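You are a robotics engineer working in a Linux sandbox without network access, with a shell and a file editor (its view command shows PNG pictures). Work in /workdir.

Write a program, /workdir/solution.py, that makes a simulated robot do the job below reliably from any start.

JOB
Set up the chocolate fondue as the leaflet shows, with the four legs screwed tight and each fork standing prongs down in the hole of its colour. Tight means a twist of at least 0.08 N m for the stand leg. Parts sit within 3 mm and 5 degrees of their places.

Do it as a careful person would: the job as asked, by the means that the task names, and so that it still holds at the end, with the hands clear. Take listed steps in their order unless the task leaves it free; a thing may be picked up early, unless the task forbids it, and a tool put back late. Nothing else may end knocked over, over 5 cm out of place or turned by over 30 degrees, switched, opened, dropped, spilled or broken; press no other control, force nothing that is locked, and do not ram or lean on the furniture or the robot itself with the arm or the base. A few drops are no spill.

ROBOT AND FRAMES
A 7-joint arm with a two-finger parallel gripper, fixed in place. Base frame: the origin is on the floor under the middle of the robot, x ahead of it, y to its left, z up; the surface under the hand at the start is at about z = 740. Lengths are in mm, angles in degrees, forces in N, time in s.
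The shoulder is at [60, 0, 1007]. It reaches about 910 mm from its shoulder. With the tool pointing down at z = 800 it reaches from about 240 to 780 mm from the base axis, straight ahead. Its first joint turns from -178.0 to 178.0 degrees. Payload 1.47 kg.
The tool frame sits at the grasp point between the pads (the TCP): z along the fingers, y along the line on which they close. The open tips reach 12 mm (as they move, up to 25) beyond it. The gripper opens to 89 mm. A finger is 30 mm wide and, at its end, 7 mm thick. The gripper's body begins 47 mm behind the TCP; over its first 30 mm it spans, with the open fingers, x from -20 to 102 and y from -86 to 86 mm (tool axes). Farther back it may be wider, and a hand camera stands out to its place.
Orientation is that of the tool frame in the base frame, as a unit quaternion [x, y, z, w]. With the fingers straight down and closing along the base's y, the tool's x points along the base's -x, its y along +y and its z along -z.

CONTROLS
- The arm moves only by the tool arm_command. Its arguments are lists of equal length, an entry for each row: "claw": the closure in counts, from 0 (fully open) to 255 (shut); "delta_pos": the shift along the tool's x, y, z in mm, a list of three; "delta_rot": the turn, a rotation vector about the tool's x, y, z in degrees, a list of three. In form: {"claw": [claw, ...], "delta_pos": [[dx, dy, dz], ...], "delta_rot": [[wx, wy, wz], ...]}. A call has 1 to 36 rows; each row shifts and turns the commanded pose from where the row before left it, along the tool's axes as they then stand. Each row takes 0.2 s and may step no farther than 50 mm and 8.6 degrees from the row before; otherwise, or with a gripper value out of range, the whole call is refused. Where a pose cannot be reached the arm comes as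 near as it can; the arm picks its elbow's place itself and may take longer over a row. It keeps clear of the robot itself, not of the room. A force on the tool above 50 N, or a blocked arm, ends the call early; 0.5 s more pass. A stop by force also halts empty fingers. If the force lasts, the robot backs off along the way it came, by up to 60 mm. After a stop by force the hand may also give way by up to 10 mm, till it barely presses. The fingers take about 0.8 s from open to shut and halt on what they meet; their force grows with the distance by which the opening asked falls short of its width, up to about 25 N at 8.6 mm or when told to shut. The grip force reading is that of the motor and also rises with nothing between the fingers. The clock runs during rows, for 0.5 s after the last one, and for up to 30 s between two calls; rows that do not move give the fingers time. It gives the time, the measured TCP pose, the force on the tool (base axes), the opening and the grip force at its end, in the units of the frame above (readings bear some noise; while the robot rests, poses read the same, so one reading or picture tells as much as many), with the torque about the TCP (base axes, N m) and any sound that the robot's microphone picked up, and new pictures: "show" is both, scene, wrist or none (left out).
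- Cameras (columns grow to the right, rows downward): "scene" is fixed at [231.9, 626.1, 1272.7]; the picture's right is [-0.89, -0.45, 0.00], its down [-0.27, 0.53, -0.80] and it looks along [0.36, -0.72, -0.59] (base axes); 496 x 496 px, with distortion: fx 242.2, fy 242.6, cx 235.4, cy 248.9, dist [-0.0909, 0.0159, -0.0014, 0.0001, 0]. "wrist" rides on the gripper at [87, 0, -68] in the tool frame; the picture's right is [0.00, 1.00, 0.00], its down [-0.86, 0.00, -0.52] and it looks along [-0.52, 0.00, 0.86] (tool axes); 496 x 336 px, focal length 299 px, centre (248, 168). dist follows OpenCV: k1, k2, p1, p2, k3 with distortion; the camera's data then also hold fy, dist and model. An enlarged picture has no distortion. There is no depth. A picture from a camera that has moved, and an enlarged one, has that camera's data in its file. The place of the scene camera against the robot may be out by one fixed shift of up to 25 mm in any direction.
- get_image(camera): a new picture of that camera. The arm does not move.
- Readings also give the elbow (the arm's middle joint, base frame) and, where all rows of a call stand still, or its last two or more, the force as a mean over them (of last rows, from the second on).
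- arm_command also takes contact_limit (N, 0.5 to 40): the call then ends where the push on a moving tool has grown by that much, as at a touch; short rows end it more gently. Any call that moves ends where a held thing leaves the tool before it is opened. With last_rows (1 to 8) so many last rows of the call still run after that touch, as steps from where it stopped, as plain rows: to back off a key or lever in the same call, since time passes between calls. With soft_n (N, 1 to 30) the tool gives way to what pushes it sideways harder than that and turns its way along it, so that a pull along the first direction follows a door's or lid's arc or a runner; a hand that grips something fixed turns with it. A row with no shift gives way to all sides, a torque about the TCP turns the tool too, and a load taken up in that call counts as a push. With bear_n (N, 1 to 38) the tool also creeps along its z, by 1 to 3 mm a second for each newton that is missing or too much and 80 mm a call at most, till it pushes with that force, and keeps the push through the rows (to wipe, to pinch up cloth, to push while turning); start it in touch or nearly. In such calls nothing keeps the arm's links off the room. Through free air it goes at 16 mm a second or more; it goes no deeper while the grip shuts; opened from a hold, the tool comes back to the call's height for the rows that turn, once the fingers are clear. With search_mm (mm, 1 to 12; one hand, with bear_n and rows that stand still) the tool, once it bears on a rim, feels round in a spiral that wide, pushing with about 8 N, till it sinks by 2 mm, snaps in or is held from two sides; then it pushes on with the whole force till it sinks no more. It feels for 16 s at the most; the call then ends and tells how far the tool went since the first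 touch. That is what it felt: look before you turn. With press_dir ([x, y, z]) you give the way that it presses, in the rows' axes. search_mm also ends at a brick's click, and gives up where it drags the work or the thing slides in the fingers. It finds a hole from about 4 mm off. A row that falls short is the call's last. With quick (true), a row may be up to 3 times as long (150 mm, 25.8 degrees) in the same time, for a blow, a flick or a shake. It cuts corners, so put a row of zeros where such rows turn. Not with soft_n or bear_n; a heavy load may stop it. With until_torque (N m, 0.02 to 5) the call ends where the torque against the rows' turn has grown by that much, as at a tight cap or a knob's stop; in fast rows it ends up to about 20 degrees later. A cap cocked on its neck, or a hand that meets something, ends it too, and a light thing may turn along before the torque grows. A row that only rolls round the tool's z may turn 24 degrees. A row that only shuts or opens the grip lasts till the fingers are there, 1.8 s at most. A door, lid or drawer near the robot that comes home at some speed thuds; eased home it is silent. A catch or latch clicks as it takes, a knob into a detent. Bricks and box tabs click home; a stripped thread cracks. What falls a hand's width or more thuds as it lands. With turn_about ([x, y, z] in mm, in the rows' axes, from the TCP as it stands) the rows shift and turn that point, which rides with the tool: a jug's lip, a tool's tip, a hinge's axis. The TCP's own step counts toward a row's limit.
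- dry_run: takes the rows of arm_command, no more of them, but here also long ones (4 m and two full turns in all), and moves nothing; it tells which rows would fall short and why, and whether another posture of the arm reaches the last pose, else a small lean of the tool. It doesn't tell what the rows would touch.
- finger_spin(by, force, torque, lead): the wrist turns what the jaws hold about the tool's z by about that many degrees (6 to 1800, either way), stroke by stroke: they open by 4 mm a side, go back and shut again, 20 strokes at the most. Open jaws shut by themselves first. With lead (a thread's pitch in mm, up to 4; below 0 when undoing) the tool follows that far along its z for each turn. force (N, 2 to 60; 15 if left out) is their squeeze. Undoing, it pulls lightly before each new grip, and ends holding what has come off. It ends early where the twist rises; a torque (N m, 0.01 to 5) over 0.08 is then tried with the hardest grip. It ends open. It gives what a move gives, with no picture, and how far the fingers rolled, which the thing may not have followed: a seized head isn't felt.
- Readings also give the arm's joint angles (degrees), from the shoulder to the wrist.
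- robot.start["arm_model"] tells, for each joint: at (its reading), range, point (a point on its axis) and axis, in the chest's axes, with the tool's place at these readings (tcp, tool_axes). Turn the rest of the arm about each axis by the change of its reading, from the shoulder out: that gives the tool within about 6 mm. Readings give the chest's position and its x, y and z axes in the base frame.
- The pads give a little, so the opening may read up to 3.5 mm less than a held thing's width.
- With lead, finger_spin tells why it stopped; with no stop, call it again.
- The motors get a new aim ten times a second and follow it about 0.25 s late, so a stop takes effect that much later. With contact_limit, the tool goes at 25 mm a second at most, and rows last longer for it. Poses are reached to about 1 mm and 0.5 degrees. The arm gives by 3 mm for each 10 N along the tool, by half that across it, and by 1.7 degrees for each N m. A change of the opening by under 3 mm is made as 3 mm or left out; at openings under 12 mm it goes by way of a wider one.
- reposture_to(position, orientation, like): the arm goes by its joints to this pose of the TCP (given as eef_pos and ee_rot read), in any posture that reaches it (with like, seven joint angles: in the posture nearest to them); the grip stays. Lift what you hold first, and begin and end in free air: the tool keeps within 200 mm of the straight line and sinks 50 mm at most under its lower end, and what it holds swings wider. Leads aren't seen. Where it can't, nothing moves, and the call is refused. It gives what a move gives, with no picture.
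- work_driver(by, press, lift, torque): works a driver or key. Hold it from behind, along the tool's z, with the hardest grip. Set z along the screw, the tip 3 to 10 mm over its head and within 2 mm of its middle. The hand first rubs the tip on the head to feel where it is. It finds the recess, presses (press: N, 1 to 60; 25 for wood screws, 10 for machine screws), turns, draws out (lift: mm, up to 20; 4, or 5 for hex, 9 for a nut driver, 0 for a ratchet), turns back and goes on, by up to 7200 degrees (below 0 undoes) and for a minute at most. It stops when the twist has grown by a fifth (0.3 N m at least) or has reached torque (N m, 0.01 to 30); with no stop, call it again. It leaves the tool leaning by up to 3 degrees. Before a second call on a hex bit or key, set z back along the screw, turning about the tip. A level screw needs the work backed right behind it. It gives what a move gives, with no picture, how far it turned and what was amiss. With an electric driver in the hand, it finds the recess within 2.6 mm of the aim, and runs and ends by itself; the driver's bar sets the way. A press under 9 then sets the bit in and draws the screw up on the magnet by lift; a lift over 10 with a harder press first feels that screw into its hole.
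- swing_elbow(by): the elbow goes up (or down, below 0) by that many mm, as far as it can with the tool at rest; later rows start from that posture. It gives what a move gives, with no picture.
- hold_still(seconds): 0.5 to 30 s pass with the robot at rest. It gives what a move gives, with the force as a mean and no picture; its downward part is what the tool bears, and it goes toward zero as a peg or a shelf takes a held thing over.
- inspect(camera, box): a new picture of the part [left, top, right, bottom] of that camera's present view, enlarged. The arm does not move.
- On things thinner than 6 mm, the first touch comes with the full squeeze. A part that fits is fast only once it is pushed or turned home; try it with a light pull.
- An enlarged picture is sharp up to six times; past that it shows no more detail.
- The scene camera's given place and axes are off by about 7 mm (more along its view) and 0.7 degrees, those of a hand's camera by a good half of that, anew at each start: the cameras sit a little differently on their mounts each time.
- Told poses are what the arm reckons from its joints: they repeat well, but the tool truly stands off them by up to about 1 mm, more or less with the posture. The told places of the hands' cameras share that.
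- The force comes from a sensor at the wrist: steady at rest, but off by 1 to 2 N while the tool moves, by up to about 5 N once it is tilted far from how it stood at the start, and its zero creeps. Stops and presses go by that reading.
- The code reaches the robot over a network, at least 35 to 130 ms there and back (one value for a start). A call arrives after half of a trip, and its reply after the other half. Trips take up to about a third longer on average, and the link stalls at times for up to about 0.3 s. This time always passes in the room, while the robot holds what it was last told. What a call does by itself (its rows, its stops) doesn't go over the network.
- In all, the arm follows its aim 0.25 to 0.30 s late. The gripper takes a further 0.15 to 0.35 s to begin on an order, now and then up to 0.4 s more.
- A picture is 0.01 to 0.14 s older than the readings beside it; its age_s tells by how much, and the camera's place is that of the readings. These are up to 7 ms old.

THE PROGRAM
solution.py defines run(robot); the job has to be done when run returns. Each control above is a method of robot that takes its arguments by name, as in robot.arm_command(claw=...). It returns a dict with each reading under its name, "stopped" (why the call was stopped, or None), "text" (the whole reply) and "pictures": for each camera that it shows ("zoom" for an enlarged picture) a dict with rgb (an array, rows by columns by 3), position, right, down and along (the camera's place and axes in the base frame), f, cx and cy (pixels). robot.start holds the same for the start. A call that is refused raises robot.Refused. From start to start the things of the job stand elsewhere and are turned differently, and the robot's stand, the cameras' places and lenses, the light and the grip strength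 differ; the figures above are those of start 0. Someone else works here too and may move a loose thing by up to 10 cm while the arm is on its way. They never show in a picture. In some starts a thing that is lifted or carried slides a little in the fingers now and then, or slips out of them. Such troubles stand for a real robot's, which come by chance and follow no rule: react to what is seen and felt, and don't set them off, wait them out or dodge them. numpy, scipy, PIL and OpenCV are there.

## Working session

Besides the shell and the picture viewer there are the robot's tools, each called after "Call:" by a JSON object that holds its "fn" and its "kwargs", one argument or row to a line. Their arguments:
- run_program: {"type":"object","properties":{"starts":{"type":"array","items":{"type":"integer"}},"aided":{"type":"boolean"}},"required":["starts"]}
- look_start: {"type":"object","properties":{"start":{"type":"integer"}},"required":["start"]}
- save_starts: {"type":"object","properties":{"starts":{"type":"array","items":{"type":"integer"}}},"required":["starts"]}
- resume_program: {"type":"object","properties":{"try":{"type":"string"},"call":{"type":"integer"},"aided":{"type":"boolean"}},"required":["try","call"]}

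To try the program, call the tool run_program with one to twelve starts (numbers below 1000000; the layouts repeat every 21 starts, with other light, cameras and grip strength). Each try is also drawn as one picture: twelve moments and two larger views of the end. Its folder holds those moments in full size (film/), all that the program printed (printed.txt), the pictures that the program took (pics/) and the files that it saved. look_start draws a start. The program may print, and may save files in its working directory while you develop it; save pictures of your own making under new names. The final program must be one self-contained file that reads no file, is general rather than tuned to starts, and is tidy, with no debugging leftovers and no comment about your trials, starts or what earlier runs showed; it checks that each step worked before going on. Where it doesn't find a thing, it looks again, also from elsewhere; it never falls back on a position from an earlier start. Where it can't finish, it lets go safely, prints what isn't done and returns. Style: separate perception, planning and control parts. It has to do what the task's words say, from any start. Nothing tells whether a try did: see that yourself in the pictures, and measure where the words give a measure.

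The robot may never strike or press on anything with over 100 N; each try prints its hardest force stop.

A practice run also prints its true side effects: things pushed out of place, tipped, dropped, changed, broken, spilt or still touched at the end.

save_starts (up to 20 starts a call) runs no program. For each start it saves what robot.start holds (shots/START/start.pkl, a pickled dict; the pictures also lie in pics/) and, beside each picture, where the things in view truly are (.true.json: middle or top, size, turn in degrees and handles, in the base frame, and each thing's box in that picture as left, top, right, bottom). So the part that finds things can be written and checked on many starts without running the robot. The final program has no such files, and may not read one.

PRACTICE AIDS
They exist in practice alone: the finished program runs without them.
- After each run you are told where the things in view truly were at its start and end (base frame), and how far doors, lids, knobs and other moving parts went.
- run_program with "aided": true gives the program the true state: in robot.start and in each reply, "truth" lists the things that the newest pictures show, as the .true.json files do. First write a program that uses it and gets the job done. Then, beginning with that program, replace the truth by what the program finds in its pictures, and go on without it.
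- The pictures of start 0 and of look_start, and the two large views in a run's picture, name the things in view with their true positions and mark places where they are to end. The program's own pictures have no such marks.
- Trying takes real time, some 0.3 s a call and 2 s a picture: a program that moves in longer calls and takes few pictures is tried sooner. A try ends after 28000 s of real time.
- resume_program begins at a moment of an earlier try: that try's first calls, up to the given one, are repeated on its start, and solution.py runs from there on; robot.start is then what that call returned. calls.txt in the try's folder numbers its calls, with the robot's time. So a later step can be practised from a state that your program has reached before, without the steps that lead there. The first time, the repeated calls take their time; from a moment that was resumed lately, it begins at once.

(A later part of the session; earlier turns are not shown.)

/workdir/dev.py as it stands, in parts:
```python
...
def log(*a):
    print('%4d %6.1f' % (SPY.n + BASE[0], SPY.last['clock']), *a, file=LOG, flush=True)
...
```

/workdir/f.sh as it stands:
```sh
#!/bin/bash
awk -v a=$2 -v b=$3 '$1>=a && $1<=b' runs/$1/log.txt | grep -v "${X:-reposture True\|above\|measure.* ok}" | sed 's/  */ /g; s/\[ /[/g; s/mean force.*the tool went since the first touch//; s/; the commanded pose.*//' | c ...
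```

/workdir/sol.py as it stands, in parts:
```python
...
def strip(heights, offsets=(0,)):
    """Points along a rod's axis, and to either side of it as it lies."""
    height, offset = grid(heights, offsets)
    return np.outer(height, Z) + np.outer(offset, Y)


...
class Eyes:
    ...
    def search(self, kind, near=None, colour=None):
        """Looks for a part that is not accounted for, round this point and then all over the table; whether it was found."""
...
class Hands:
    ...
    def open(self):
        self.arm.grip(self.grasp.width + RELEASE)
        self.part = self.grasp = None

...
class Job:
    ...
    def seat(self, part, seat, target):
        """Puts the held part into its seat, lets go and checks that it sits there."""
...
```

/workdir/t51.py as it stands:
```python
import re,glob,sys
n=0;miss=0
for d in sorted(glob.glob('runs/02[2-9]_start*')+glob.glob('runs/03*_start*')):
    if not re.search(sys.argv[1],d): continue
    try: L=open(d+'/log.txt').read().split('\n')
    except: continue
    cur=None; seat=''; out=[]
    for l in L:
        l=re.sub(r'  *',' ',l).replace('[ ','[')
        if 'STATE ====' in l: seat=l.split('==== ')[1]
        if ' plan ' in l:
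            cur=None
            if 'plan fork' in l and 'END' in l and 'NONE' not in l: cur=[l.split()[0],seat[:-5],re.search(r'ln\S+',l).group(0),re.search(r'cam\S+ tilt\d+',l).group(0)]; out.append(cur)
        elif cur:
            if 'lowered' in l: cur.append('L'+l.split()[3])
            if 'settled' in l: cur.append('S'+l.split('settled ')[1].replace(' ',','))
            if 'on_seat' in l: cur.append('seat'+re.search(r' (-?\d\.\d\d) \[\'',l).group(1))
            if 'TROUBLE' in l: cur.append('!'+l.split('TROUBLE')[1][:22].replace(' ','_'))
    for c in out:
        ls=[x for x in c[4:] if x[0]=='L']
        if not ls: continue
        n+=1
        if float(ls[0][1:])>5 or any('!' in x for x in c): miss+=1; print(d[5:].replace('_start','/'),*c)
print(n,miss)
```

```bash
cd /workdir && cat src/40_arm.py && cat src/45_eyes.py
```

```text
# ======================================================================================
# Control: the arm and the gripper
# ======================================================================================


def claw_for(opening):
    return int(round(255 * (1 - min(opening / FULL_OPENING, 1))))


class Arm:
    """The robot, moved by poses of its tool."""

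    def __init__(self, robot):
        self.robot, self.claw = robot, 0
        self.note(robot.start)

    def note(self, reply):
        self.tool = pose(Rotation.from_quat(reply["ee_rot"]).as_matrix(), reply["eef_pos"])
        self.joints, self.force = np.array(reply["joint angles"]), np.array(reply["wrist_force"])
        self.opening, self.stopped, self.steady = reply["gripper_width"], reply.get("stopped"), False
        return reply

    def rows(self, poses, **options):
        """Sends the tool through these poses, one to a row; False if it was stopped on the way."""
        for first in range(0, len(poses), 36):
            part = poses[first:first + 36]
            part = steps(self.tool, part[0], 45, 8) + part[1:] if len(part) < 30 else part
            moves = [inverse(a) @ b for a, b in zip([self.tool] + part, part)]
            self.note(self.robot.arm_command(
                claw=[self.claw] * len(part), delta_pos=[m[:3, 3].tolist() for m in moves],
                delta_rot=[rotation_vector(m).tolist() for m in moves], **options))
            if self.stopped:
                return False
        return True

    def follow(self, poses):
        if not self.rows(poses):
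            raise Trouble(f"the arm was stopped: {self.stopped}")

    def line(self, goal):
        self.follow(steps(self.tool, goal, 12, 6))

    def align(self, goal):
        """Goes to a pose nearby, and takes out what the arm falls short by."""
        for _ in range(4):
            if is_near(self.tool, goal, 0.45, 0.3):
                return
            self.follow(steps(self.tool, goal, 12, 6) + [goal])
        if np.linalg.norm(self.tool[:3, 3] - goal[:3, 3]) > 3:
            raise Trouble("the arm does not reach its aim")

    def feel(self, goal, pace, force):
        """Goes toward a pose by `pace` mm a row till it meets this force; whether it did."""
        return not self.rows(steps(self.tool, goal, pace, 2), contact_limit=force)

    def grip(self, opening):
        """Drives the fingers to this opening; 0 grips as hard as they can."""
        if claw_for(opening) != self.claw:
            self.claw = claw_for(opening)
            self.rows([self.tool])

    def rest(self):
        if not self.steady:
            self.note(self.robot.hold_still(seconds=0.5))
            self.steady = True

    def settle_in(self, force, width):
        """Bears straight down with this force, and feels round this far for a way in."""
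        self.rows([self.tool] * 3, bear_n=force, search_mm=width, press_dir=(-self.tool[2, :3]).tolist())

    def spin(self, angle, torque):
        """Screws what is between the fingers down or, below 0, up; returns how far they rolled."""
        reply = self.note(self.robot.finger_spin(by=angle, lead=float(np.sign(angle)) * THREAD_PITCH, torque=torque))
        self.claw = claw_for(self.opening)
        return abs(reply["fingers rolled"])

    def reposture(self, target, like):
        try:
            self.note(self.robot.reposture_to(position=target[:3, 3].tolist(), like=like.tolist(),
                                              orientation=Rotation.from_matrix(target[:3, :3]).as_quat().tolist()))
        except self.robot.Refused:
            return False
        if self.stopped:
            raise Trouble(f"the arm was stopped: {self.stopped}")
        return True


class Pilot:
    """Takes the empty hand from place to place without touching anything."""

    HOME = shift(430, 0, ALOFT) @ DOWN

    def __init__(self, arm):
        self.arm = arm

    def go(self, goal, points, posture=None):
        """Goes to the goal, to end in about this posture or else in an easy one."""
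        arm, hand = self.arm, hand_boxes(self.arm.opening)
        wanted = easiest_posture(goal) if posture is None else posture
        if wanted is None:
            raise Trouble("a pose is out of reach")
        route = find_route(arm.tool, arm.joints, goal, points, hand)
        if route is None or (strain(route[1]) > strain(wanted) + 25 if posture is None
                             else np.abs(route[1] - wanted).max() > 20):
            back = find_escape(goal, wanted, points, hand)
            if back:
                self.rise(points)
                self.take_posture(back[0][-1], back[1])
                route = find_route(arm.tool, arm.joints, goal, points, hand)
                if route is None or np.abs(route[1] - wanted).max() > 20:
                    route = back[0][::-1], wanted
        if route is None or track(arm.joints, route[0]) is None:
            raise Trouble("there is no clear way")
        arm.follow(route[0])

    def rise(self, points, load=NO_LOAD):
        """Goes up into free air."""
        arm = self.arm
        way = find_escape(arm.tool, arm.joints, points, np.concatenate([hand_boxes(arm.opening), load]))
        arm.follow(way[0] if way else steps(arm.tool, shift(z=max(ALOFT - arm.tool[2, 3], 0)) @ arm.tool, 15, 6))

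    def take_posture(self, tool, joints):
        """Changes the arm's posture: directly, or else by way of easy poses round the robot."""
        here, there = bearing_of(self.arm.tool[:3, 3]), bearing_of(tool[:3, 3])
        for bearing in (here, (here + there) / 2, there, 0.7 * there, 0.3 * there):
            if self.arm.reposture(tool, joints):
                return
            home = turn(Z, bearing) @ self.HOME
            self.arm.reposture(home, easiest_posture(home))
        raise Trouble("the arm can't change its posture")


# ======================================================================================
# Control: looking
# ======================================================================================


class Eyes:
    """Points the hand camera at things, and keeps the scene up to date with what it sees."""

    HIGH = 400.0        # the range of views from which the hand clears everything on the table

    def __init__(self, robot, arm, pilot):
        self.robot, self.arm, self.pilot = robot, arm, pilot
        self.mount, self.scene = None, None
        self.lens = self.take(robot.start["pictures"]["wrist"])

    def take(self, picture):
        return View(picture, self.mount, self.arm.tool, self.arm.opening)

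    def view(self):
        self.arm.rest()
        return self.take(self.robot.get_image(camera="wrist")["pictures"]["wrist"])

    def zoom(self, points, margin=12.0):
        """An enlarged view of these points and this many mm round them."""
        self.arm.rest()
        points = apply(self.lens.tool @ inverse(self.arm.tool), points)
        size, uv = np.array(self.lens.rgb.shape[1::-1]), self.lens.project(points)
        margin = margin * self.lens.f / max(np.median(self.lens.depth(points)), 50)
        low, high = np.clip([uv.min(0) - margin, uv.max(0) + margin], 0, size)
        half = size / 2 * max(((high - low) / size).max(), 1 / 6)
        centre = np.clip((low + high) / 2, half, size - half)
        box = np.r_[centre - half, centre + half].round().astype(int).tolist()
        return self.take(self.robot.inspect(camera="wrist", box=box)["pictures"]["zoom"])

    def obstacles(self):
        return self.scene.obstacles() if self.scene else np.zeros((0, 3))

    def go(self, tool):
        self.pilot.go(tool, self.obstacles())

    def go_above(self, point, range_, yaw=None, least_slant=0):
        self.go(overhead(point, range_, self.obstacles(), yaw, least_slant))
        self.arm.grip(FULL_OPENING)

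    def view_from_above(self, point, yaw=None):
        self.go_above(point, self.HIGH, yaw)
        return self.view()

    def seek_board(self):
        for radius, bearing in itertools.product((570, 430), (0, 30, -30, 60, -60, 90, -90)):
            board = find_board(self.view_from_above(radius * direction(bearing) + [SHOULDER[0], 0, TABLE]))
            if board is not None:
                return board
        raise Trouble("the board was not found")

    def sweep(self, board, shift_by=(0, 0)):
        """Views that cover the table round the board."""
        spots = [(40, y) for y in (-370, -125, 125, 370)] + [(-190, y) for y in (370, 125, -125, -370)]
        return [self.view_from_above(apply(board, [x + shift_by[0], y + shift_by[1], 0])) for x, y in spots]

    def start(self):
        """Finds the board, calibrates the camera on it and surveys the table."""
        board, wide, enlarged = self.seek_board(), [], []
        for yaw in (0, 80, -80):
            wide.append(self.view_from_above(board[:3, 3], heading(board[:3, 0]) + yaw))
            for holes in (HOLES[:3], HOLES[3:]) if yaw else ():
                enlarged.append(self.zoom(apply(board, np.c_[holes, [BLOCK_TOP] * 3]), 22))
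        views = self.sweep(board)
        self.mount, board = calibrate(wide + views[1:3], BOARD_OUTLINE, np.eye(4), board, 12)
        for view in views + [self.lens]:
            view.mount(self.mount)
        self.scene = scene = Scene(board)
        for fixture in FIXTURES:
            scene.add_boxes(find_fixture(views, fixture, board), fixture.boxes)
        for yaw in (90, 0, -90):
            self.go(board @ shift(z=160) @ turn(Z, yaw) @ DOWN)
            enlarged.append(self.zoom(apply(board, np.c_[STUDS, [STUD_TOP] * 4]), 10))
        for _ in range(3):
            self.mount, scene.board = calibrate(wide + views + enlarged, BOARD_SIGNS, self.mount, scene.board, 6)
            for view in wide + views + enlarged + [self.lens]:
                view.mount(self.mount)
            if score(wide, BOARD_SIGNS, scene.board) > 0.48:
                break
        scene.hole_colours = hole_colours(enlarged[:4], scene.board)
        self.take_stock(views)

    def take_stock(self, views):
        """Adds the parts that these views show resting on the table, and that are not known yet."""
        scene = self.scene
        for kind in KINDS:
            for view, part in itertools.product(views, scene.parts):
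                view.cover(part.points)
            for sureness, part in find_parts(views, kind, scene)[:kind.count + 4]:
                if (scene.lacks(kind) and scene.has_room_for(part)
                        and (sureness > kind.sure or self.confirm(part, 0.2) and scene.has_room_for(part))):
                    scene.add(part)

    def close_up(self, kind, at, margin):
        return self.zoom(apply(at, kind.surface[::9]), margin)

    def held(self, kind, at):
        """The pose of a part that was gripped at this one."""
        view = self.close_up(kind, at, 18)
        if kind is not FORK:
            return in_hand(view, kind, at)
        rough = fork_in_hand([view], at)
        return fork_in_hand([self.zoom(apply(rough, np.outer(ends, Z)), 7) for ends in ((152, 170), (92, 108))], at)

    def measure(self, part, limit, least=-1.0):
        """The pose of a part that rests within limit of where it is thought to be.

        None if its outline is not there, or if it has less than this likeness.
        """
        kind = part.kind
        view = self.close_up(kind, part.at, limit + (8 if upright(part.at) else 16))
        for other in self.scene.parts:
            if other is not part and kind.is_rod and not upright(part.at):
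                view.cover(other.points)
        at, match = measured(view, kind, part.at, limit)
        return at if match > 0.3 and likeness([view], kind, at) > least else None

    def locate(self, part, limit, least=-1.0):
        """Corrects the part's pose by what is seen from here; False if it is not there."""
        at = self.measure(part, limit, least)
        if at is not None:
            part.at = at
        return at is not None

    def confirm(self, part, least=-1.0):
        """Whether a closer look shows the part; its pose is corrected by it."""
        self.go_above(part.middle, self.HIGH - 40, least_slant=16 * (part.kind is LEG and upright(part.at)))
        return self.locate(part, 6, least)

    def review(self, part):
        """Makes sure that the loose parts between this one and the board are still where they were."""
        scene = self.scene
        view = self.view_from_above(0.8 * part.middle + 0.2 * scene.board[:3, 3])
        doubtful = [other for other in scene.parts if not other.placed and showing([view], other.kind.outline, other.at, 0.9)
                    and likeness([view], other.kind, settle([view], other.kind, other.at, 3)) < other.kind.sure
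                    and self.measure(other, 5) is None]
        gone = [other for other in doubtful if not self.confirm(other)]
        for other in gone:
            scene.parts.remove(other)
        for other in gone:
            self.search(other.kind, other.middle, other.colour)
        if part in gone:
            raise Trouble(f"the {part.kind.name} was moved")

    def from_all_round(self, point, range_, take):
        """The views that `take` gives from different sides of a point."""
        views = []
        for tool in all_round(point, range_, self.obstacles()):
            with suppress(Trouble):
                self.go(tool)
                self.arm.grip(FULL_OPENING)
                views.append(take())
        if not views:
            raise Trouble("a view is out of reach")
        return views

    def without_known(self, views, kind):
        """The views, with the known parts of this kind left out; forks are told apart by their colours."""
        for view, part in itertools.product(views, self.scene.parts):
            if part.kind is kind and kind is not FORK:
                view.cover(part.points)
        return views

    def examine(self, kind, at):
        """The likeness of a part that may lie near this pose in any way, and that part."""
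        try:
            views = self.from_all_round(apply(at, kind.middle), self.HIGH - 30, lambda: self.close_up(kind, at, 18))
        except Trouble:
            return 0.0, None
        return identified(self.without_known(views, kind), kind, at, self.scene)

    def search(self, kind, near=None, colour=None):
        """Looks for a part that is not accounted for, round this point and then all over the table; whether it was found."""
        scene, tried = self.scene, []
        colour = colour if kind is FORK else None
        for offset in [None] * (near is not None) + [(0, 0), (100, 70), (-50, -70)]:
            aim, finds = None if offset else np.r_[near[:2], TABLE + 30], []
            views = self.sweep(scene.board, offset) if offset else self.from_all_round(aim, self.HIGH, self.view)
            for at in leads(self.without_known(views, kind), kind, scene, colour, aim):
                if not any(lie_alike(kind, at, other) for other in tried):
                    tried.append(at)
                    finds.append(self.examine(kind, at))
                    if finds[-1][0] > 0.5 or len(finds) == 4:
                        break
            for sureness, part in surest(finds):
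                if sureness > 0.3 and (colour is None or has_tint(colour)(part.colour)):
                    scene.parts.append(part)
                    return True
        return False

    def find_sockets(self, ring):
        """Looks under the ring's rim to see how it is turned."""
        matches, lead = [], 0
        for tool in low_views(self.scene, ring):
            if len(matches) < 2 or lead < 0.6:
                with suppress(Trouble):
                    self.go(tool)
                    matches.append(socket_matches(self.close_up(RING, ring.at, 6), ring.at))
                    angle, lead = best_turn(sum(matches))
        if lead < 0.2:
            raise Trouble("the ring's sockets don't show")
        ring.at, ring.keyed = ring.at @ turn(Z, angle), True

    def follow_board(self, held=None):
        """Corrects the board's pose by a view from here, and the pot's if the lid is held; False if it is not there."""
        scene, view = self.scene, self.view()
        placed = [part for part in scene.parts if part.placed]
        for part in placed + [held] * bool(held):
            view.hide(part.points[::3])
        board = track_board(view, scene.board)
        if board is None:
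            return False
        scene.move_board(board)
        for pot in (part for part in placed if part.kind is POT and held and held.kind is LID):
            view.mount(self.mount)
            view.hide(held.points[::3])
            pot.at = under_lid(view, pot.at)
        return True

    def check_board(self):
        """Looks at the board from above, and finds it anew if it was moved."""
        self.go_above(self.scene.board[:3, 3], self.HIGH - 30)
        if not self.follow_board():
            board = self.seek_board()
            self.scene.move_board(fit([self.view()], BOARD_OUTLINE, board, [3, 3, 0, 0, 0, 1], reaches=(4, 3, 2)))
            self.go_above(self.scene.board[:3, 3], self.HIGH - 30)
            self.follow_board()

    def check_seat(self, part, place):
        """Whether a part that was just let go sits at this place on the board, seen from here and from above."""
        scene, kind = self.scene, part.kind
        local = inverse(scene.board) @ place
        views = [self.close_up(kind, place, 15)]
        self.check_board()
        place = scene.board @ local
        views.append(self.close_up(kind, place, 15))
        at, sureness = on_seat(views, kind, place)
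        if sureness < 0.25:
            raise Missing(part)
        part.at = at
        return sits(kind, at, place)
```

```bash
cd /workdir && cat > t58.py <<'E'
import re,glob,sys
for d in sorted(glob.glob('runs/%s*'%sys.argv[1])):
    L=open(d+'/log.txt').read().split('\n'); cur=None; out=[]; seat=''; pl=''
    for l in L:
        l=re.sub(r'  *',' ',l).replace('[ ','[').strip()
        if 'STATE ====' in l: seat=l.split('==== ')[1]
        if ' plan fork' in l and 'NONE' not in l:
            cur=None
            if 'END' in l: cur=[l.split()[0],''.join(w[0] for w in seat.split()[:2]),re.search(r'h\d+ ln\S+',l).group(0),re.search(r'cam\S+ tilt\d+',l).group(0)]; out.append(cur)
        elif cur:
            if 'fork_in_hand' in l:
                m=re.search(r'fork_in_hand \[(.*?)\] \[(.*?)\] (\S+)',l); cur.append('e%s/%s'%(m.group(2).split()[1],m.group(3)[1:]))
                t=re.search(r' t(\d+)\]',l)
                if "', '" in l and t: cur.append('t'+t.group(1))
            if 'INJECT' in l: cur.append('INJ'+l.split()[-1])
            if ' tap ' in l: cur.append('%.0f'%float(l.split()[4]) if 'True' in l else 'IN')
            if 'wiggle' in l: cur.append('W'+l.split()[3][0])
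            if 'on_seat' in l: cur.append('seat'+re.search(r' (-?\d\.\d\d) \[\'',l).group(1))
            if 'TROUBLE' in l: cur.append('!'+l.split('TROUBLE')[1].split('|')[0][-14:].replace(' ','_'))
    for c in out: print(d[-4:],*c)
E
python3 t58.py 026
```

```text
2001 74 il h124 ln6 cam+1 tilt84 e-1.5/.59 e-1.2/.63 t0 11 13 IN WT 7 seat0.53
2001 144 ir h125 ln0 cam+1 tilt90 e-1.5/.64 e-1.2/.67 t0 INJ2 13 13 12 13 13 14 14 13 IN WT 7 seat0.65
2001 254 mr h124 ln6 cam+1 tilt83 e-0.3/.54 e-0.5/.58 t1 IN WT 11 seat0.64
2001 311 or h125 ln-6 cam+1 tilt96 e-0.7/.44 e-8.5/.60 t0 IN WF !oes_not_go_in_
2001 409 or h116 ln24 cam+1 tilt66 e-1.1/.55 e-2./.37 t1 9 9 IN WF !oes_not_go_in_ e0.7/.60 e1./.60 t95
2001 511 or h116 ln24 cam+1 tilt66 e-0.8/.52 e-0.6/.54 t0 IN WF !oes_not_go_in_ e-2.2/.53 e-2./.58 t91
2001 600 or h114 ln30 cam+1 tilt60 e-1.3/.52 e-1.6/.46 t0 11 10 IN WF !oes_not_go_in_ e0.5/.51 e-10.3/.55 t89
2001 706 or h114 ln30 cam+1 tilt60 e-1.1/.52 e-3.2/.43 t0 9 8 IN WF !oes_not_go_in_ e1.5/.56 e0.5/.43 t88
2001 821 or h114 ln30 cam+1 tilt60 e0.5/.51 e0.3/.41 t0 IN WF !oes_not_go_in_ e-2.3/.61 e-2.1/.56 t92
2001 921 or h114 ln30 cam+1 tilt60 e-1./.53 e1.2/.44 t0 IN WF !oes_not_go_in_ e-2.1/.53 e-2.5/.60 t91
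2001 1001 or h114 ln30 cam+1 tilt60 e-1.3/.51 e0.2/.43 t1 IN WF !oes_not_go_in_ e-2.1/.55 e-0.8/.48 t91
2002 72 il h125 ln-6 cam+1 tilt96 e-1.6/.67 e-1.1/.63 t0 INJ9 IN WF !oes_not_go_in_ e6.1/.49 e4.9/.45 t82
2002 167 il h125 ln-6 cam+1 tilt96 e-2.1/.67 e-1./.67 t0 IN WT 8 seat0.61
2002 219 ir h125 ln-6 cam+1 tilt96 e-2.2/.63 e-1.5/.69 t0 INJ9 11 10 13 11 12 11 12 IN WF !oes_not_go_in_ e-11.7/.58 e-7.5/.75 t93
2002 368 ir h116 ln18 cam+1 tilt72 e1.1/.27 e-7./.27 t13 IN WF !oes_not_go_in_ e-0.3/.34 e1.3/.30 t96
2002 460 ir h116 ln18 cam+1 tilt72 e-12.9/.52 e-0.6/.65 t13 IN WF !oes_not_go_in_ e0.6/.35 e-1.9/.37 t103
2002 560 ir h116 ln18 cam+1 tilt72 e-0.6/.22 e1.1/.31 IN WF !oes_not_go_in_ e-2./.32 e-0.3/.19 t104
2002 668 ir h116 ln18 cam+1 tilt72 e-1.3/.62 e-1./.64 t0 13 14 IN WT 8 seat0.64
2003 74 il h125 ln-6 cam+1 tilt96 e-2./.61 e-1.3/.68 t0 INJ-3.5 14 IN WT 8 seat0.61
2003 128 ir h125 ln-6 cam+1 tilt96 e-2.5/.62 e-1.6/.70 t1 13 14 IN WT 9 seat0.65
2003 199 mr h125 ln0 cam+1 tilt90 e-1.1/.48 e-1./.53 t1 INJ-9 14 15 14 14 14 14 14 15 13 !oes_not_go_in_
2003 347 mr h116 ln18 cam+1 tilt72 e1.2/.50 e-0.5/.59 t0 IN WT 10 seat0.65
2003 406 or h125 ln-6 cam+1 tilt96 e-0.2/.45 e-0.7/.55 t0 INJ9 12 11 13 11 12 12 12 IN WF !oes_not_go_in_ e6.5/.48 e-5.6/.60 t83
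2003 534 or h125 ln-6 cam+1 tilt96 e-0.5/.47 e-0.7/.59 t0 13 14 15 14 IN WT 7 seat0.61
2004 68 il h125 ln0 cam+1 tilt90 e-1./.61 e-1.3/.66 t0 INJ-3.5 11 IN WT 9 seat0.60
2004 128 ir h125 ln-6 cam+1 tilt96 e-0.5/.46 e-0.7/.51 t1 INJ3.5 14 14 14 14 14 14 14 14 IN WT 7 seat0.56
2004 221 mr h125 ln-6 cam+1 tilt96 e-0.3/.47 e-0.7/.59 t0 INJ2 14 14 IN WT 8 seat0.60
2004 286 or h125 ln-6 cam+1 tilt96 e-0.2/.50 e-0.8/.58 t0 IN WT 8 seat0.65
2004 338 ml h125 ln-6 cam+1 tilt96 e-0.8/.57 e-1.2/.67 t0 INJ-3.5 14 IN WT 9 seat0.67
2005 69 il h125 ln-6 cam+1 tilt96 e-2./.60 e-1.8/.63 t0 13 14 IN WT 10 seat0.57
2005 134 ir h125 ln-6 cam+1 tilt96 e-1.8/.57 e-1.6/.68 t1 INJ-3.5 14 IN WT 8 seat0.66
2005 199 mr h125 ln0 cam+1 tilt90 e-0.7/.43 e-0.7/.59 t0 INJ-2 12 14 14 14 13 IN WT 8 seat0.50
2005 289 or h125 ln-6 cam+1 tilt96 e-0.5/.50 e-1./.56 t0 INJ2 14 13 13 14 13 14 14 13 IN WT 8 seat0.62
2005 388 ml h125 ln-6 cam+1 tilt96 e-0.2/.55 e-1.3/.69 t1 INJ-9 14 14 13 14 14 14 14 14 IN WF !oes_not_go_in_ e-11.2/.51 e-8.5/.34 t99
2005 529 ml h115 ln24 cam+1 tilt65 e-2./.49 e-1.3/.31 t0 IN WT 4 seat0.64
2006 73 il h125 ln-6 cam+1 tilt96 e-1./.58 e-1.2/.66 t0 15 15 IN WT 9 seat0.60
2006 138 ir h125 ln-6 cam+1 tilt96 e-1.2/.59 e-1.2/.69 t1 INJ9 13 11 14 12 13 12 13 IN WF !oes_not_go_in_ e7.5/.50 e9.2/.65 t90
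2006 379 ir h125 ln-6 cam+1 tilt96 e-1.8/.58 e-1.7/.70 t1 15 15 IN WT 10 seat0.68
2007 71 il h125 ln0 cam+1 tilt90 e-1.3/.52 e-11.3/.44 t1 10 IN WF !oes_not_go_in_ e8./.55 e-1./.51 t79
2007 162 il h120 ln12 cam+1 tilt78 e-1./.50 e-1.5/.55 t0 12 12 IN WT 6 seat0.57
2007 227 ir h125 ln-6 cam+1 tilt96 e-2.2/.50 e-1.4/.63 t0 INJ-3.5 IN WT 6 seat0.55
2007 283 mr h125 ln0 cam+1 tilt90 e-0.2/.31 e-1./.57 t1 14 14 IN WT 7 seat0.64
2007 346 or h125 ln-6 cam+1 tilt96 e-2.2/.40 e-1.4/.52 t0 INJ2 13 13 13 13 13 13 13 12 IN WT 6 seat0.62
2008 69 il h125 ln-6 cam+1 tilt96 e-0.7/.63 e-0.5/.68 t1 INJ3.5 14 13 14 14 14 13 14 12 IN WT 9 seat0.64
2008 165 ir h125 ln-6 cam+1 tilt96 e-1.6/.63 e-1./.69 t0 INJ9 12 12 13 12 12 12 13 10 13 !oes_not_go_in_ e8.3/.49 e8.3/.67 t80
2008 271 ir h125 ln-6 cam+1 tilt96 e-1./.58 e-0.5/.68 t1 12 14 IN WT 6 seat0.66
2008 340 mr h125 ln0 cam+1 tilt90 e-0.8/.45 e-13.3/.56 t0 INJ-3.5 15 14 16 15 16 15 15 13 16 !oes_not_go_in_ e9.8/.54 e-0.1/.51 t81
2008 440 mr h125 ln0 cam+1 tilt90 e-0.2/.51 e-8.9/.64 t0 21 20 22 2 IN WF !oes_not_go_in_ !om_to_take_it_ !om_to_take_it_ !om_to_take_it_ !om_to_take_it_ !om_to_take_it_ !om_to_take_it_
2009 68 il h125 ln0 cam+1 tilt90 e-0.8/.66 e-0.8/.68 t1 INJ-9 14 14 13 14 13 14 13 15 12 !oes_not_go_in_ e-8.8/.63 e-8.6/.62 t98
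2009 174 il h114 ln30 cam+1 tilt60 e-0.5/.51 e-8.2/.58 t1 IN WF !oes_not_go_in_ e-1.2/.49 e-1./.52 t85
2009 282 il h115 ln24 cam+1 tilt65 e-0.8/.48 e-8.5/.52 t1 IN WF !oes_not_go_in_ e2.4/.57 e1.6/.57 t86
2009 383 il h115 ln24 cam+1 tilt65 e-1.3/.50 e-10.6/.29 t0 IN WF !oes_not_go_in_ e6.8/.50 e6.9/.57 t81
2009 488 il h115 ln24 cam+1 tilt65 e-2.3/.50 e-2./.54 t1 14 14 IN WT 10 seat0.53
2010 65 il h125 ln-6 cam+1 tilt96 e-1.6/.55 e-1./.67 t0 INJ-3.5 15 IN WT 8 seat0.56
2010 129 ir h125 ln-6 cam+1 tilt96 e-2./.62 e-1.9/.68 t1 14 15 IN WT 10 seat0.66
2010 197 mr h125 ln0 cam+1 tilt90 e-0.7/.42 e-0.5/.49 t0 INJ-3.5 14 12 14 15 14 15 14 13 14 !oes_not_go_in_ e-9./.38 e-2.4/.40 t93
2010 286 mr h125 ln0 cam+1 tilt90 e-0.2/.42 e-0.2/.52 t0 IN WT 9 seat0.57
2010 342 or h125 ln-6 cam+1 tilt96 e0.6/.47 e1./.56 t1 INJ-2 14 IN WT 6 seat0.64
2010 439 ml h124 ln6 cam+1 tilt84 e0.4/.52 e-2.6/.44 t0 INJ9 IN WF !oes_not_go_in_ e-1.7/.43 e-5./.47 t82
2010 537 ml h124 ln6 cam+1 tilt83 e-5.2/.48 e-0.6/.32 t1 14 15 16 15 16 15 IN WT 10 seat0.65
2011 69 il h125 ln-6 cam+1 tilt96 e-1.5/.66 e-1./.68 t0 INJ-3.5 14 IN WT 9 seat0.62
2011 128 ir h125 ln-6 cam+1 tilt96 e-0.3/.47 e-1./.54 t0 INJ-3.5 14 IN WT 9 seat0.61
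2011 196 mr h125 ln-6 cam+1 tilt96 e1.3/.58 e0./.58 t0 INJ3.5 15 14 15 15 15 15 15 14 13 !oes_not_go_in_
2011 313 mr h117 ln24 cam+1 tilt66
2011 319 mr h117 ln24 cam+1 tilt66 e-0.7/.51 e-0.3/.54 t0 IN WF !oes_not_go_in_ e-2./.47 e-1.1/.53 t90
2011 413 mr h123 ln18 cam+1 tilt72
2011 417 mr h123 ln18 cam+1 tilt72 e-0.5/.52 e-0.8/.54 t0 IN WT 9 seat0.64
2012 71 il h124 ln6 cam+1 tilt84
2012 75 il h124 ln6 cam+1 tilt84 e-1.2/.57 e-0.3/.57 t1 INJ9 IN WF !oes_not_go_in_ e7.3/.51 e8./.56 t81
2012 170 il h124 ln6 cam+1 tilt84 e-0.8/.52 e-1.2/.55 t1 11 12 IN WT 12 seat0.52
2012 235 ir h125 ln0 cam+1 tilt90 e-2./.60 e-1.5/.70 t0 14 13 IN WT 7 seat0.66
2012 298 mr h124 ln6 cam+1 tilt84 e-0.5/.56 e-0.7/.57 t0 INJ2 14 13 13 14 13 14 14 13 12 !oes_not_go_in_ e3.5/.43 e3.8/.48 t87
2012 401 mr h124 ln6 cam+1 tilt84 e-0.5/.59 e-1.9/.52 t1 12 13 IN WT 8 seat0.60
```

```bash
cd /workdir && grep -h -E "PROBE|no plan|CRASH" runs/026_start20{01,03,04,06,07,09,10,12}/log.txt | sed 's/  */ /g; s/\[ /[/g' | cut -c12-140 | head -130
```

```text
 PROBE lid (0, 0) [-0.3 -1. 2.1] True F [0.1 0. 1.9] at [-48.2 55.8]
 PROBE lid (1, 0) [0.6 -0.3 2.3] False F [0. 0.4 0.8] at [-28.1 -53.4]
 PROBE lid (-1, 0) [-0.2 0.5 2. ] False F [0. 0.3 2.5] at [60.8 -24.5]
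 PROBE lid (0, 1) [-0.4 0.5 2.1] False F [-0.3 -0.1 0.6] at [72.8 23.2]
 PROBE lid (0, -1) [0.8 -0. 2.1] False F [-1. 0.4 1.3] at [36.9 4.9]
 PROBE lid (2, 0) [2. 0.4 7.6] True F [-0.2 0.1 -0.1] at [101.5 -30. ]
 PROBE lid (-2, 0) [-1.5 -0.3 2.2] True F [0.4 0. 1.6] at [-41.3 35.3]
 PROBE lid (0, 2) [0.7 3.1 8.5] True F [0.4 -0.5 1.6] at [-66.4 45. ]
 PROBE lid (0, -2) [0.7 -1.2 2.2] False F [0.6 0.9 3.3] at [-18.9 -46.7]
 PROBE lid (3.5, 0) [3.7 0.3 9. ] True F [-0.4 -0.2 1.7] at [55.9 -7.8]
 PROBE lid (-3.5, 0) [-3.8 -0.5 8. ] True F [0.7 -0.5 0.9] at [-66. 71.5]
 PROBE lid (0, 3.5) [0.6 3.7 8.9] True F [0.5 -0.1 2. ] at [-46.2 40.6]
 PROBE lid (0, -3.5) [-0. -3.2 7.9] True F [0.1 1.3 0.8] at [-60. -86.5]
 PROBE lid (0, 0) [-0.8 0.3 6.5] True F [-0.9 0.2 0.7] at [6.9 -17.3]
PROBE lid (0, 0) [-0.4 0.4 1.6] True F [0.1 -0.1 1.4] at [7.3 -41.1]
PROBE lid (1, 0) [0.8 0.2 5.7] True F [-0.7 -0.3 1.4] at [15.4 2.1]
PROBE lid (-1, 0) [-1.4 -0.5 1.4] True F [0.5 0.6 0.7] at [-126. -160.2]
PROBE lid (0, 1) [-0. 1.1 6.9] True F [-0.2 0.4 0.1] at [60. -141.6]
PROBE lid (0, -1) [-0. 0.2 2.6] False F [0.1 -0.6 -0.2] at [-9.1 262.6]
PROBE lid (2, 0) [2. 0.2 6.9] True F [-1.5 -0.1 1.3] at [118. 33.1]
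PROBE lid (-2, 0) [-2.2 -0.6 5.4] True F [0.2 -0.1 0.1] at [-101.3 50. ]
PROBE lid (0, 2) [-0.1 1.4 6.8] True F [0. -0.3 0.8] at [-28.3 55.2]
PROBE lid (0, -2) [-0.5 -1.5 5.6] True F [-1.5 0.7 -0.4] at [117.4 -70.6]
PROBE lid (3.5, 0) [3.3 0.2 8.5] True F [-0.7 -0.4 1.1] at [148.1 62.7]
PROBE lid (-3.5, 0) [-2.1 -0.3 5.8] True F [1.1 0. 1.2] at [-42.2 -10.1]
PROBE lid (0, 3.5) [0.3 3.5 8.4] True F [0.5 -0.4 2. ] at [-51.1 58.7]
PROBE lid (0, -3.5) [-0.2 -3.3 6.2] True F [0.1 1.3 1.8] at [-6.3 -44.7]
PROBE lid (0, 0) [-0.1 0.3 5.9] True F [-0.8 0.2 1.2] at [-2.1 -43.7]
PROBE lid (0, 0) [-0. -0.5 7.2] True F [-0.2 -0.1 0.1] at [-39.8 29.9]
PROBE lid (1, 0) [0.8 0.6 7.7] True F [0. -0.1 -0.1] at [-0.2 50.1]
PROBE lid (-1, 0) [-1. -0.2 5.9] True F [-1.4 0.6 1.4] at [100.9 -43.5]
PROBE lid (0, 1) [-0. 0.9 6.2] True F [-0.6 0.4 0.8] at [113.1 -75.6]
PROBE lid (0, -1) [-0.1 -0.9 8. ] True F [0.2 0. 0.5] at [-59.1 -0.6]
PROBE lid (2, 0) [3.4 -0.5 7.7] True F [-0.4 0.3 1.6] at [57. -10.1]
PROBE lid (-2, 0) [-1. 1.1 1.6] False F [-0.2 0. 0.1] at [20.1 -0.2]
PROBE lid (0, 2) [-0.5 1. 6. ] True F [-1.2 0. 1.4] at [65.2 13.6]
PROBE lid (0, -2) [-0.4 -1.8 7. ] True F [-1.1 0.7 1.4] at [68.8 -18.6]
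PROBE lid (3.5, 0) [3.5 0.1 7.9] True F [0.1 -0.2 1.4] at [4.4 20.7]
PROBE lid (-3.5, 0) [-3.5 0.4 1.3] False F [0.8 -0.2 1.1] at [-99. 99.2]
PROBE lid (0, 3.5) [0.2 3. 8. ] True F [-0.3 0.5 2.1] at [41.1 6.6]
PROBE lid (0, -3.5) [0.2 -3.9 7.5] True F [0.6 -0.2 1.8] at [-54.9 -0.4]
PROBE lid (0, 0) [0.7 -0.3 7.9] True F [0. -0.1 1.6] at [38.3 14.8]
PROBE lid (0, 0) [0.3 -0.4 2.2] False F [-0.1 -0.2 0.7] at [150.2 -43.1]
PROBE lid (1, 0) [0.5 -0.2 2.3] True F [0.4 -0.1 1.4] at [-6.2 -31.9]
 PROBE lid (-1, 0) [-0.9 -0.5 2.3] True F [-0.4 0.1 1.6] at [43.8 -15.2]
 PROBE lid (0, 1) [0.3 0.1 2.1] False F [0.1 0.1 1. ] at [-54.5 15.6]
 PROBE lid (0, -1) [-0.4 -0.8 2.1] False F [0.2 -0.5 0.8] at [-74.2 105.6]
 PROBE lid (2, 0) [1.7 -0.3 7.5] True F [-1.2 0.3 1.3] at [29.5 -18.3]
 PROBE lid (-2, 0) [-2. -0.8 2.6] True F [0.3 0.3 0.3] at [-68.5 -48.7]
 PROBE lid (0, 2) [-0.2 1.2 7.3] True F [-0.5 -0.5 1.1] at [31.4 -23.1]
 PROBE lid (0, -2) [-0.2 -1.1 2.2] True F [0.2 0.6 1.4] at [-35. -20.3]
 PROBE lid (3.5, 0) [4.4 0.2 8.7] True F [0. -0.1 1.5] at [33.2 50.4]
 PROBE lid (-3.5, 0) [-3.5 0.4 8. ] True F [0.7 0.7 0.8] at [-66.6 -42. ]
 PROBE lid (0, 3.5) [-0.4 3.6 8.6] True F [-0.1 -0.3 0.9] at [61.2 -16.8]
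 PROBE lid (0, -3.5) [0.8 -3.6 8.8] True F [0. 0.2 1.8] at [5.8 -38.2]
 PROBE lid (0, 0) [0.2 -0.3 2.2] True F [-0.2 0.3 1.7] at [17.8 -13.9]
```

```bash
cd /workdir && python3 t51.py '02[45]_' | tail -40 | cut -c1-170; grep -h -E "wiggle False" runs/026_start2001/log.txt runs/026_start2011/log.txt runs/026_start2008/log.txt | cut -c1-150; ./f.sh 026_start2001 400 620 170
```

```text
024/142 1019 outer right ln12 cam+1 tilt78 L-6.3 seat0.02 !_the_fork_is_not_where
024/145 179 inner left ln12 cam+1 tilt78 L59.4 S[-0.6,0.6,-59.4] seat0.59
024/145 382 inner right ln24 cam+1 tilt65 L63.4 S[-0.4,0.7,-2.1] L3.8 seat0.70
024/145 593 middle right ln12 cam+1 tilt78 L-9.9 L-9.5 L-8.8 !_the_middle_right_fork L-6.7
024/145 674 middle right ln24 cam+1 tilt65 L66.6 S[0.6,1.,-2.2] L3.5 seat0.71
024/148 199 inner left ln6 cam-1 tilt84 L-8.3 L-8.1 L-9.5 !_the_inner_left_fork_d L5.2
024/148 283 inner left ln36 cam+1 tilt54 L1.4 seat0.20 !_the_fork_is_not_where
024/148 407 inner left ln0 cam+1 tilt90 L61.1 S[1.8,-0.7,-60.,] seat0.67
024/148 1106 middle right ln12 cam+1 tilt78 L59.3 S[-0.7,1.5,-60.1] seat0.67
024/151 629 middle right ln24 cam+1 tilt66 L64.0 S[-1.,0.2,-2.5] L63.2 S[-0.9,-0.2,-2.4] L60.6 S[-1.5,0.4,-2.5] !_the_middle_right_fork L-2.0
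024/151 712 middle right ln24 cam+1 tilt66 L67.9 S[-1.,0.2,-3.,] L63.5 S[-1.2,-0.1,-2.8] L59.3 S[-1.1,1.1,-2.7] !_the_middle_right_fork L-2.6
024/151 792 middle right ln24 cam+1 tilt66 L64.3 S[-1.1,-0.5,-2.5] L64.0 S[-1.2,-0.2,-3.,] L62.0 S[-0.6,1.,-2.6] !_the_middle_right_fork L-0.8
024/151 862 middle right ln24 cam+1 tilt66 L64.1 S[0.6,-1.,-2.8] L61.1 S[1.,-0.6,-2.6] L61.9 S[-1.1,0.,-2.8] !_the_middle_right_fork L-0.6
024/151 943 middle right ln24 cam+1 tilt66 L63.1 S[-1.5,-1.,-2.1] L59.5 S[0.7,0.7,-2.6] L58.1 S[0.,-1.1,-2.2] !_the_middle_right_fork L-1.8
024/151 1023 middle right ln24 cam+1 tilt66 L63.5 S[-0.5,-0.2,-2.2] L63.5 S[0.1,-0.1,-2.4] L59.4 S[-0.6,-1.,-1.8] !_the_middle_right_fork L-0.8
024/151 1101 middle right ln24 cam+1 tilt66 L63.2 S[-1.,-0.2,-2.6] L58.7 S[0.7,-0.6,-2.2] L60.7 S[-1.7,-1.8,-2.7] !_the_middle_right_fork L-3.4
025/123 1172 middle left ln-12 cam+1 tilt102 L58.8 S[-0.3,-2.,-1.9] L56.7 S[5.,4.5,-80.5] L55.0 S[7.1,6.9,-75.9] !_the_middle_left_fork_ L-0.7
025/123 1263 middle left ln6 cam-1 tilt83 L61.0 S[-0.6,0.4,-1.,] L1.8 seat0.20 !_the_fork_is_not_where
025/124 1003 outer right ln-12 cam+1 tilt102 L59.4 S[0.3,-1.3,-59.4] seat0.53
025/152 1049 outer right ln-12 cam+1 tilt101 L58.6 S[-0.7,-1.2,-1.7] L58.8 S[2.1,-1.9,-1.9] L-9.2 !_the_outer_right_fork_ L6.4
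025/152 1126 outer right ln12 cam-1 tilt78 L58.9 S[-0.6,0.5,-1.6] L1.8 seat0.59
025/153 1024 middle right ln0 cam+1 tilt90 L57.6 S[-0.6,0.3,-1.,] L58.0 S[2.4,-1.2,-3.3] L57.1 S[-3.5,-2.6,-62.6] seat0.18 !_the_fork_is_not_where
025/153 1317 middle left ln-6 cam+1 tilt96 L57.8 S[-0.4,1.,-57.9] seat0.61
52 23
 365  561.9 wiggle False 1.4:0.2 3.5:0.3 4.9:0.2 5.8:0.2 8.2:0.5 -1.6:-1.9
 478  737.0 wiggle False 1.6:0.7 2.8:1.2 -1.5:-0.1 -3.2:0.0 -4.2:-0.6 -6.3:-0.6 -7.3:-0.6
 568  863.0 wiggle False 1.5:1.4 -2.1:0.1 -3.2:0.4 -5.0:-0.4 -5.2:0.2 -7.3:0.0
 672 1007.6 wiggle False 1.8:0.5 2.9:0.6 4.3:1.1 -1.3:-0.2 -3.1:-0.3 -4.2:0.0 -6.6:-0.4 -7.8:-1.0
 790 1166.5 wiggle False 2.6:0.2 2.9:0.9 5.6:-0.4 6.2:0.8 7.4:0.8 -2.1:-0.4 -3.8:-0.0 -4.3:-0.9 -6.0:-0.7 -7.5:-0.2
 889 1304.0 wiggle False 1.0:-0.0 3.4:0.7 4.6:0.3 6.3:1.4 -1.3:-0.4 -2.8:-0.0 -5.0:-0.1 -6.1:-0.2 -6.9:0.1
 972 1424.3 wiggle False 1.6:0.9 3.3:1.2 -1.6:0.1 -2.3:0.3 -4.2:0.1 -5.9:-0.2 -7.9:-0.8
1078 1568.2 wiggle False 1.4:0.1 3.0:0.1 4.2:0.7 5.7:0.6 7.5:0.7 -0.8:0.1 -3.1:0.1 -4.8:-0.0 -6.1:0.0 -7.6:0.1
 378  603.2 wiggle False 1.7:0.2 2.6:0.3 4.3:0.7 6.0:1.0 8.0:0.8 -1.6:0.1 -3.0:0.2 -4.2:0.2 -5.9:-0.6 -7.7:-0.6
 515  746.3 wiggle False 0.7:-0.2 3.0:-0.1 4.5:-0.2 6.4:-0.2 7.6:-0.1 -1.7:-3.7
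 405 638.3 examined fork 0.70 [485. 252.5 757.1] tilt98 ['v044', 'v045', 'v046', 'v047'] T[e fork [0. 1.5 -0.1] y1.0 t98]
 405 638.3 SEARCHED fork [492.6 294.4 1078.5] [485. 252.5 757.1] tilt98 cpu 103
 409 642.9 plan fork c66 w12 h116 ln24 sk0 cam+1 tilt66 END [13. 33. -4. 96. 31. 76. 65.] cpu 106
 427 671.1 gripped w12.0 [-0.3 0.5 0.4] [0. -0. 0.1] 0.51 v051
 430 680.2 fork_in_hand [-5.2 -0.8 3.4] [0. -1.1 -0. ] 0.55 ['v052'] T[e fork [0.4 0.9 4.4] y-140.0 t1]
 432 680.2 fork_in_hand [-6.6 -0.7 4.8] [-0. -2. 0.] 0.37 ['v053', 'v054'] T[e fork [0.3 0.8 6.4] y-140.0 t1]
 437 689.8 tap True 9.1 [-0.7 -0.6 1. ]
 443 697.9 tap True 8.6 [-1. -0.7 0.9]
 447 704.9 tap False -1.3 [-0.6 -0.9 -0.1]
 478 737.0 wiggle False 1.6:0.7 2.8:1.2 -1.5:-0.1 -3.2:0.0 -4.2:-0.6 -6.3:-0.6 -7.3:-0.6
 479 738.2 TROUBLE the outer right fork does not go in | ['fill', 'install', 'seat', 'insert'] [605.2 360.5 972.8] w11.6
 485 748.1 fork_in_hand [2.5 0.7 -2.4] [-0. 0.7 -0. ] 0.60 ['v056'] T[e fork [1.5 -1.6 -1.9] y11.0 t95]
 487 748.1 fork_in_hand [3. 0.7 -3.1] [-0. 1. -0.] 0.60 ['v057', 'v058'] T[e fork [1.2 -0.8 -2. ] y11.0 t95]
 497 761.9 lowered 0.4 touch [17. 35. -5. 103. 34. 67. 63.]
 507 779.9 track [-0.1 0. ] -0.03 s0.54 n439 v060
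 511 783.7 plan fork c67 w12 h116 ln24 sk0 cam+1 tilt66 END [12. 33. -4. 97. 31. 76. 65.] cpu 116
 527 810.6 gripped w12.0 [-2.1 1.1 1.7] [0.1 -0.1 0.2] 0.40 v064
 530 819.9 fork_in_hand [-2.3 -0.4 0.6] [0. -0.8 -0. ] 0.52 ['v065'] T[e fork [0.5 0.8 2.8] y-143.0 t0]
 532 819.9 fork_in_hand [-1.8 -0.5 -0.2] [-0. -0.6 0. ] 0.54 ['v066', 'v067'] T[e fork [0.9 1. 2.1] y-143.0 t0]
 534 827.7 tap False -1.3 [-1.2 -0.7 -0.1]
 568 863.0 wiggle False 1.5:1.4 -2.1:0.1 -3.2:0.4 -5.0:-0.4 -5.2:0.2 -7.3:0.0
 569 864.2 TROUBLE the outer right fork does not go in | ['fill', 'install', 'seat', 'insert'] [606.7 362.3 968.9] w12.0
 575 874.5 fork_in_hand [0.5 0.6 1.1] [-0. -2.2 -0. ] 0.53 ['v069'] T[e fork [0.2 -1.9 -0.1] y-20.0 t91]
 577 874.5 fork_in_hand [1.2 0.5 -0.2] [-0. -2. -0.] 0.58 ['v070', 'v071'] T[e fork [0.5 -0.7 -0.8] y-20.0 t91]
 585 886.5 lowered -0.6 touch [38. 37. -25. 106. 55. 40. 82.]
 595 905.0 track [-0.2 -0. ] 0.01 s0.56 n443 v073
 600 909.1 plan fork c66 w12 h114 ln30 sk0 cam+1 tilt60 END [15. 24. -5. 114. 50. 39. 78.] cpu 125
 616 935.7 gripped w11.6 [-0.2 1. 0.1] [0. -0. 0.] 0.57 v078
 619 944.7 fork_in_hand [-3.9 -0.7 2.9] [-0. -1.3 0. ] 0.52 ['v079'] T[e fork [0.2 0.7 3.6] y-148.0 t0]
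```

```bash
cd /workdir && grep -n "HELD_HANDLE" -B1 -A8 src/22_parts.py | head -120; grep -n "def fork_in_hand" -A32 src/*.py; grep -n "def as_gripped" -A40 src/*.py
```

```text
338-
339:HELD_HANDLE = (Outline().rim(170, 4.2, 24).sides((166.2, 169.3), (5.7, 4.45), 3).sides((146, 164), 6.0, 7)
340-               .sides((104.5, 109), 6.0, 2).sides((101, 103.5), (4.3, 5.6), 2).end(100, 3.8, False, 11).sides((88, 96), 1.6, 2))
341-
342-
343-def fork_in_hand(views, at):
344-    """The same for a fork, whose swing shows only in where the ends of its handle are and how large they look."""
345-    def poses(moves):
346-        return pads @ shift(moves[0], moves[1], moves[3]) @ turn(Z, moves[2]) @ inverse(pads) @ at
347-
--
350-        doubt = np.array([0.004, 0.008, 0.004, 0]) @ np.abs(flat)
351:        return (score(views, HELD_HANDLE, poses(flat), blur, least=0.3) - doubt).reshape(moves.shape[1:])
352-
353-    pads = frame(views[0].tool[:3, 1], -Z, apply(views[0].tool, 15 * Z))
354-    moves = np.array(grid(np.arange(-6, 14.0), span(9, 1.5), span(16, 2), [0]))
355-    match, strides = matches(moves, 0.6), np.array(grid(span(0.5, 0.5), span(0.8, 0.8), span(1, 1), span(0.35, 0.35)))
356-    for count, size, blur in ((40, 1, 0.45), (40, 1, 0.45), (20, 0.5, 0.3), (20, 0.5, 0.3), (10, 0.3, 0.2), (10, 0.3, 0.2)):
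357-        tries = moves[:, np.argsort(-match)[:count], None] + size * strides[:, None]
358-        match = matches(tries, blur)
359-        moves, match = tries[:, np.arange(count), match.argmax(1)], match.max(1)
src/22_parts.py:343:def fork_in_hand(views, at):
src/22_parts.py-344-    """The same for a fork, whose swing shows only in where the ends of its handle are and how large they look."""
src/22_parts.py-345-    def poses(moves):
src/22_parts.py-346-        return pads @ shift(moves[0], moves[1], moves[3]) @ turn(Z, moves[2]) @ inverse(pads) @ at
src/22_parts.py-347-
src/22_parts.py-348-    def matches(moves, blur):
src/22_parts.py-349-        flat = moves.reshape(4, -1)
src/22_parts.py-350-        doubt = np.array([0.004, 0.008, 0.004, 0]) @ np.abs(flat)
src/22_parts.py-351-        return (score(views, HELD_HANDLE, poses(flat), blur, least=0.3) - doubt).reshape(moves.shape[1:])
src/22_parts.py-352-
src/22_parts.py-353-    pads = frame(views[0].tool[:3, 1], -Z, apply(views[0].tool, 15 * Z))
src/22_parts.py-354-    moves = np.array(grid(np.arange(-6, 14.0), span(9, 1.5), span(16, 2), [0]))
src/22_parts.py-355-    match, strides = matches(moves, 0.6), np.array(grid(span(0.5, 0.5), span(0.8, 0.8), span(1, 1), span(0.35, 0.35)))
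src/22_parts.py-356-    for count, size, blur in ((40, 1, 0.45), (40, 1, 0.45), (20, 0.5, 0.3), (20, 0.5, 0.3), (10, 0.3, 0.2), (10, 0.3, 0.2)):
src/22_parts.py-357-        tries = moves[:, np.argsort(-match)[:count], None] + size * strides[:, None]
src/22_parts.py-358-        match = matches(tries, blur)
src/22_parts.py-359-        moves, match = tries[:, np.arange(count), match.argmax(1)], match.max(1)
src/22_parts.py-360-    return poses(moves[:, np.argmax(match)])
src/22_parts.py-361-
src/22_parts.py-362-
src/22_parts.py-363-POT_MOUTH = Outline().rim(61.2, 52.35, 96).rim(61.2, 48.85, 96)
src/22_parts.py-364-
src/22_parts.py-365-
src/22_parts.py-366-def under_lid(view, at):
src/22_parts.py-367-    """The pose of the pot, by the part of its mouth that shows beside the lid above it."""
src/22_parts.py-368-    poses = around(at, span(3, 0.5), span(3, 0.5))
src/22_parts.py-369-    near = poses[np.argmax(score([view], POT_MOUTH, poses, 1.0, least=0.1) * (1 - 0.03 * distance(poses, at)))]
src/22_parts.py-370-    found = fit([view], POT_MOUTH, near, [1, 1, 0, 0, 0, 0], reaches=(1.5, 1, 0.7))
src/22_parts.py-371-    return found if score([view], POT_MOUTH, found, 0.8, least=0.1) > 0.4 else at
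src/22_parts.py-372-
src/22_parts.py-373-
src/22_parts.py-374-def on_seat(views, kind, at):
src/22_parts.py-375-    """The pose of a part that was put down at this one, which it may have missed, and how sure that is."""
src/22_parts.py:310:def as_gripped(view, kind, at):
src/22_parts.py-311-    """The pose of a part that the fingers have closed on, and which still rests on its support."""
src/22_parts.py-312-    outline, poses = kind.outline_at(at), around(at, span(3, 0.75), span(3, 0.75))
src/22_parts.py-313-    near = poses[np.argmax(score([view], outline, poses, 1.0, least=0.3) * (1 - 0.03 * distance(poses, at)))]
src/22_parts.py-314-    return fit([view], outline, near, [1, 1, 0, 0, 0, 0.5 * (not upright(at))], reaches=(1.5, 1, 0.7))
src/22_parts.py-315-
src/22_parts.py-316-
src/22_parts.py-317-def in_hand(view, kind, at):
src/22_parts.py-318-    """The pose of a held part that was at this one, and may have slid or swung between the pads since.
src/22_parts.py-319-
src/22_parts.py-320-    Its distance from the camera shows only faintly, so it is taken to have crept straight down
src/22_parts.py-321-    unless the picture clearly says otherwise.
src/22_parts.py-322-    """
src/22_parts.py-323-    def match(poses, blur):
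src/22_parts.py-324-        return score([view], outline, poses, blur, least=0.3)
src/22_parts.py-325-
src/22_parts.py-326-    def best(downs, acrosses, swings, spread):
src/22_parts.py-327-        down, across, swing = grid(downs, acrosses, swings)
src/22_parts.py-328-        poses = pads @ shift(down, across) @ turn(Z, swing) @ inverse(pads) @ at
src/22_parts.py-329-        doubt = 0.006 * np.abs(down) + 0.02 * np.abs(across) + 0.008 * np.abs(swing)
src/22_parts.py-330-        return fit([view], outline, poses[np.argmax(match(poses, 1.2) * (1 - doubt))], spread, pads, (2, 1.5, 1, 0.7))
src/22_parts.py-331-
src/22_parts.py-332-    pads = frame(view.tool[:3, 1], -Z, apply(view.tool, 15 * Z))
src/22_parts.py-333-    outline, sag = kind.outline_at(at), {LEG: 0.3, POT: 1.0}.get(kind, 0)
src/22_parts.py-334-    crept = best(np.arange(-1, 4.1, 1), [0], [0], [1, 0, 1, 0, sag, 0])
src/22_parts.py-335-    slid = best(np.arange(-6, 18.1, 1.5), span(9, 1.5), span(16, 2), [1, 0.1, 0.5, 0, sag, 1])
src/22_parts.py-336-    return slid if match(slid, 0.8) > 1.2 * match(crept, 0.8) + 0.05 else crept
src/22_parts.py-337-
src/22_parts.py-338-
src/22_parts.py-339-HELD_HANDLE = (Outline().rim(170, 4.2, 24).sides((166.2, 169.3), (5.7, 4.45), 3).sides((146, 164), 6.0, 7)
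src/22_parts.py-340-               .sides((104.5, 109), 6.0, 2).sides((101, 103.5), (4.3, 5.6), 2).end(100, 3.8, False, 11).sides((88, 96), 1.6, 2))
src/22_parts.py-341-
src/22_parts.py-342-
src/22_parts.py-343-def fork_in_hand(views, at):
src/22_parts.py-344-    """The same for a fork, whose swing shows only in where the ends of its handle are and how large they look."""
src/22_parts.py-345-    def poses(moves):
src/22_parts.py-346-        return pads @ shift(moves[0], moves[1], moves[3]) @ turn(Z, moves[2]) @ inverse(pads) @ at
src/22_parts.py-347-
src/22_parts.py-348-    def matches(moves, blur):
src/22_parts.py-349-        flat = moves.reshape(4, -1)
src/22_parts.py-350-        doubt = np.array([0.004, 0.008, 0.004, 0]) @ np.abs(flat)
```

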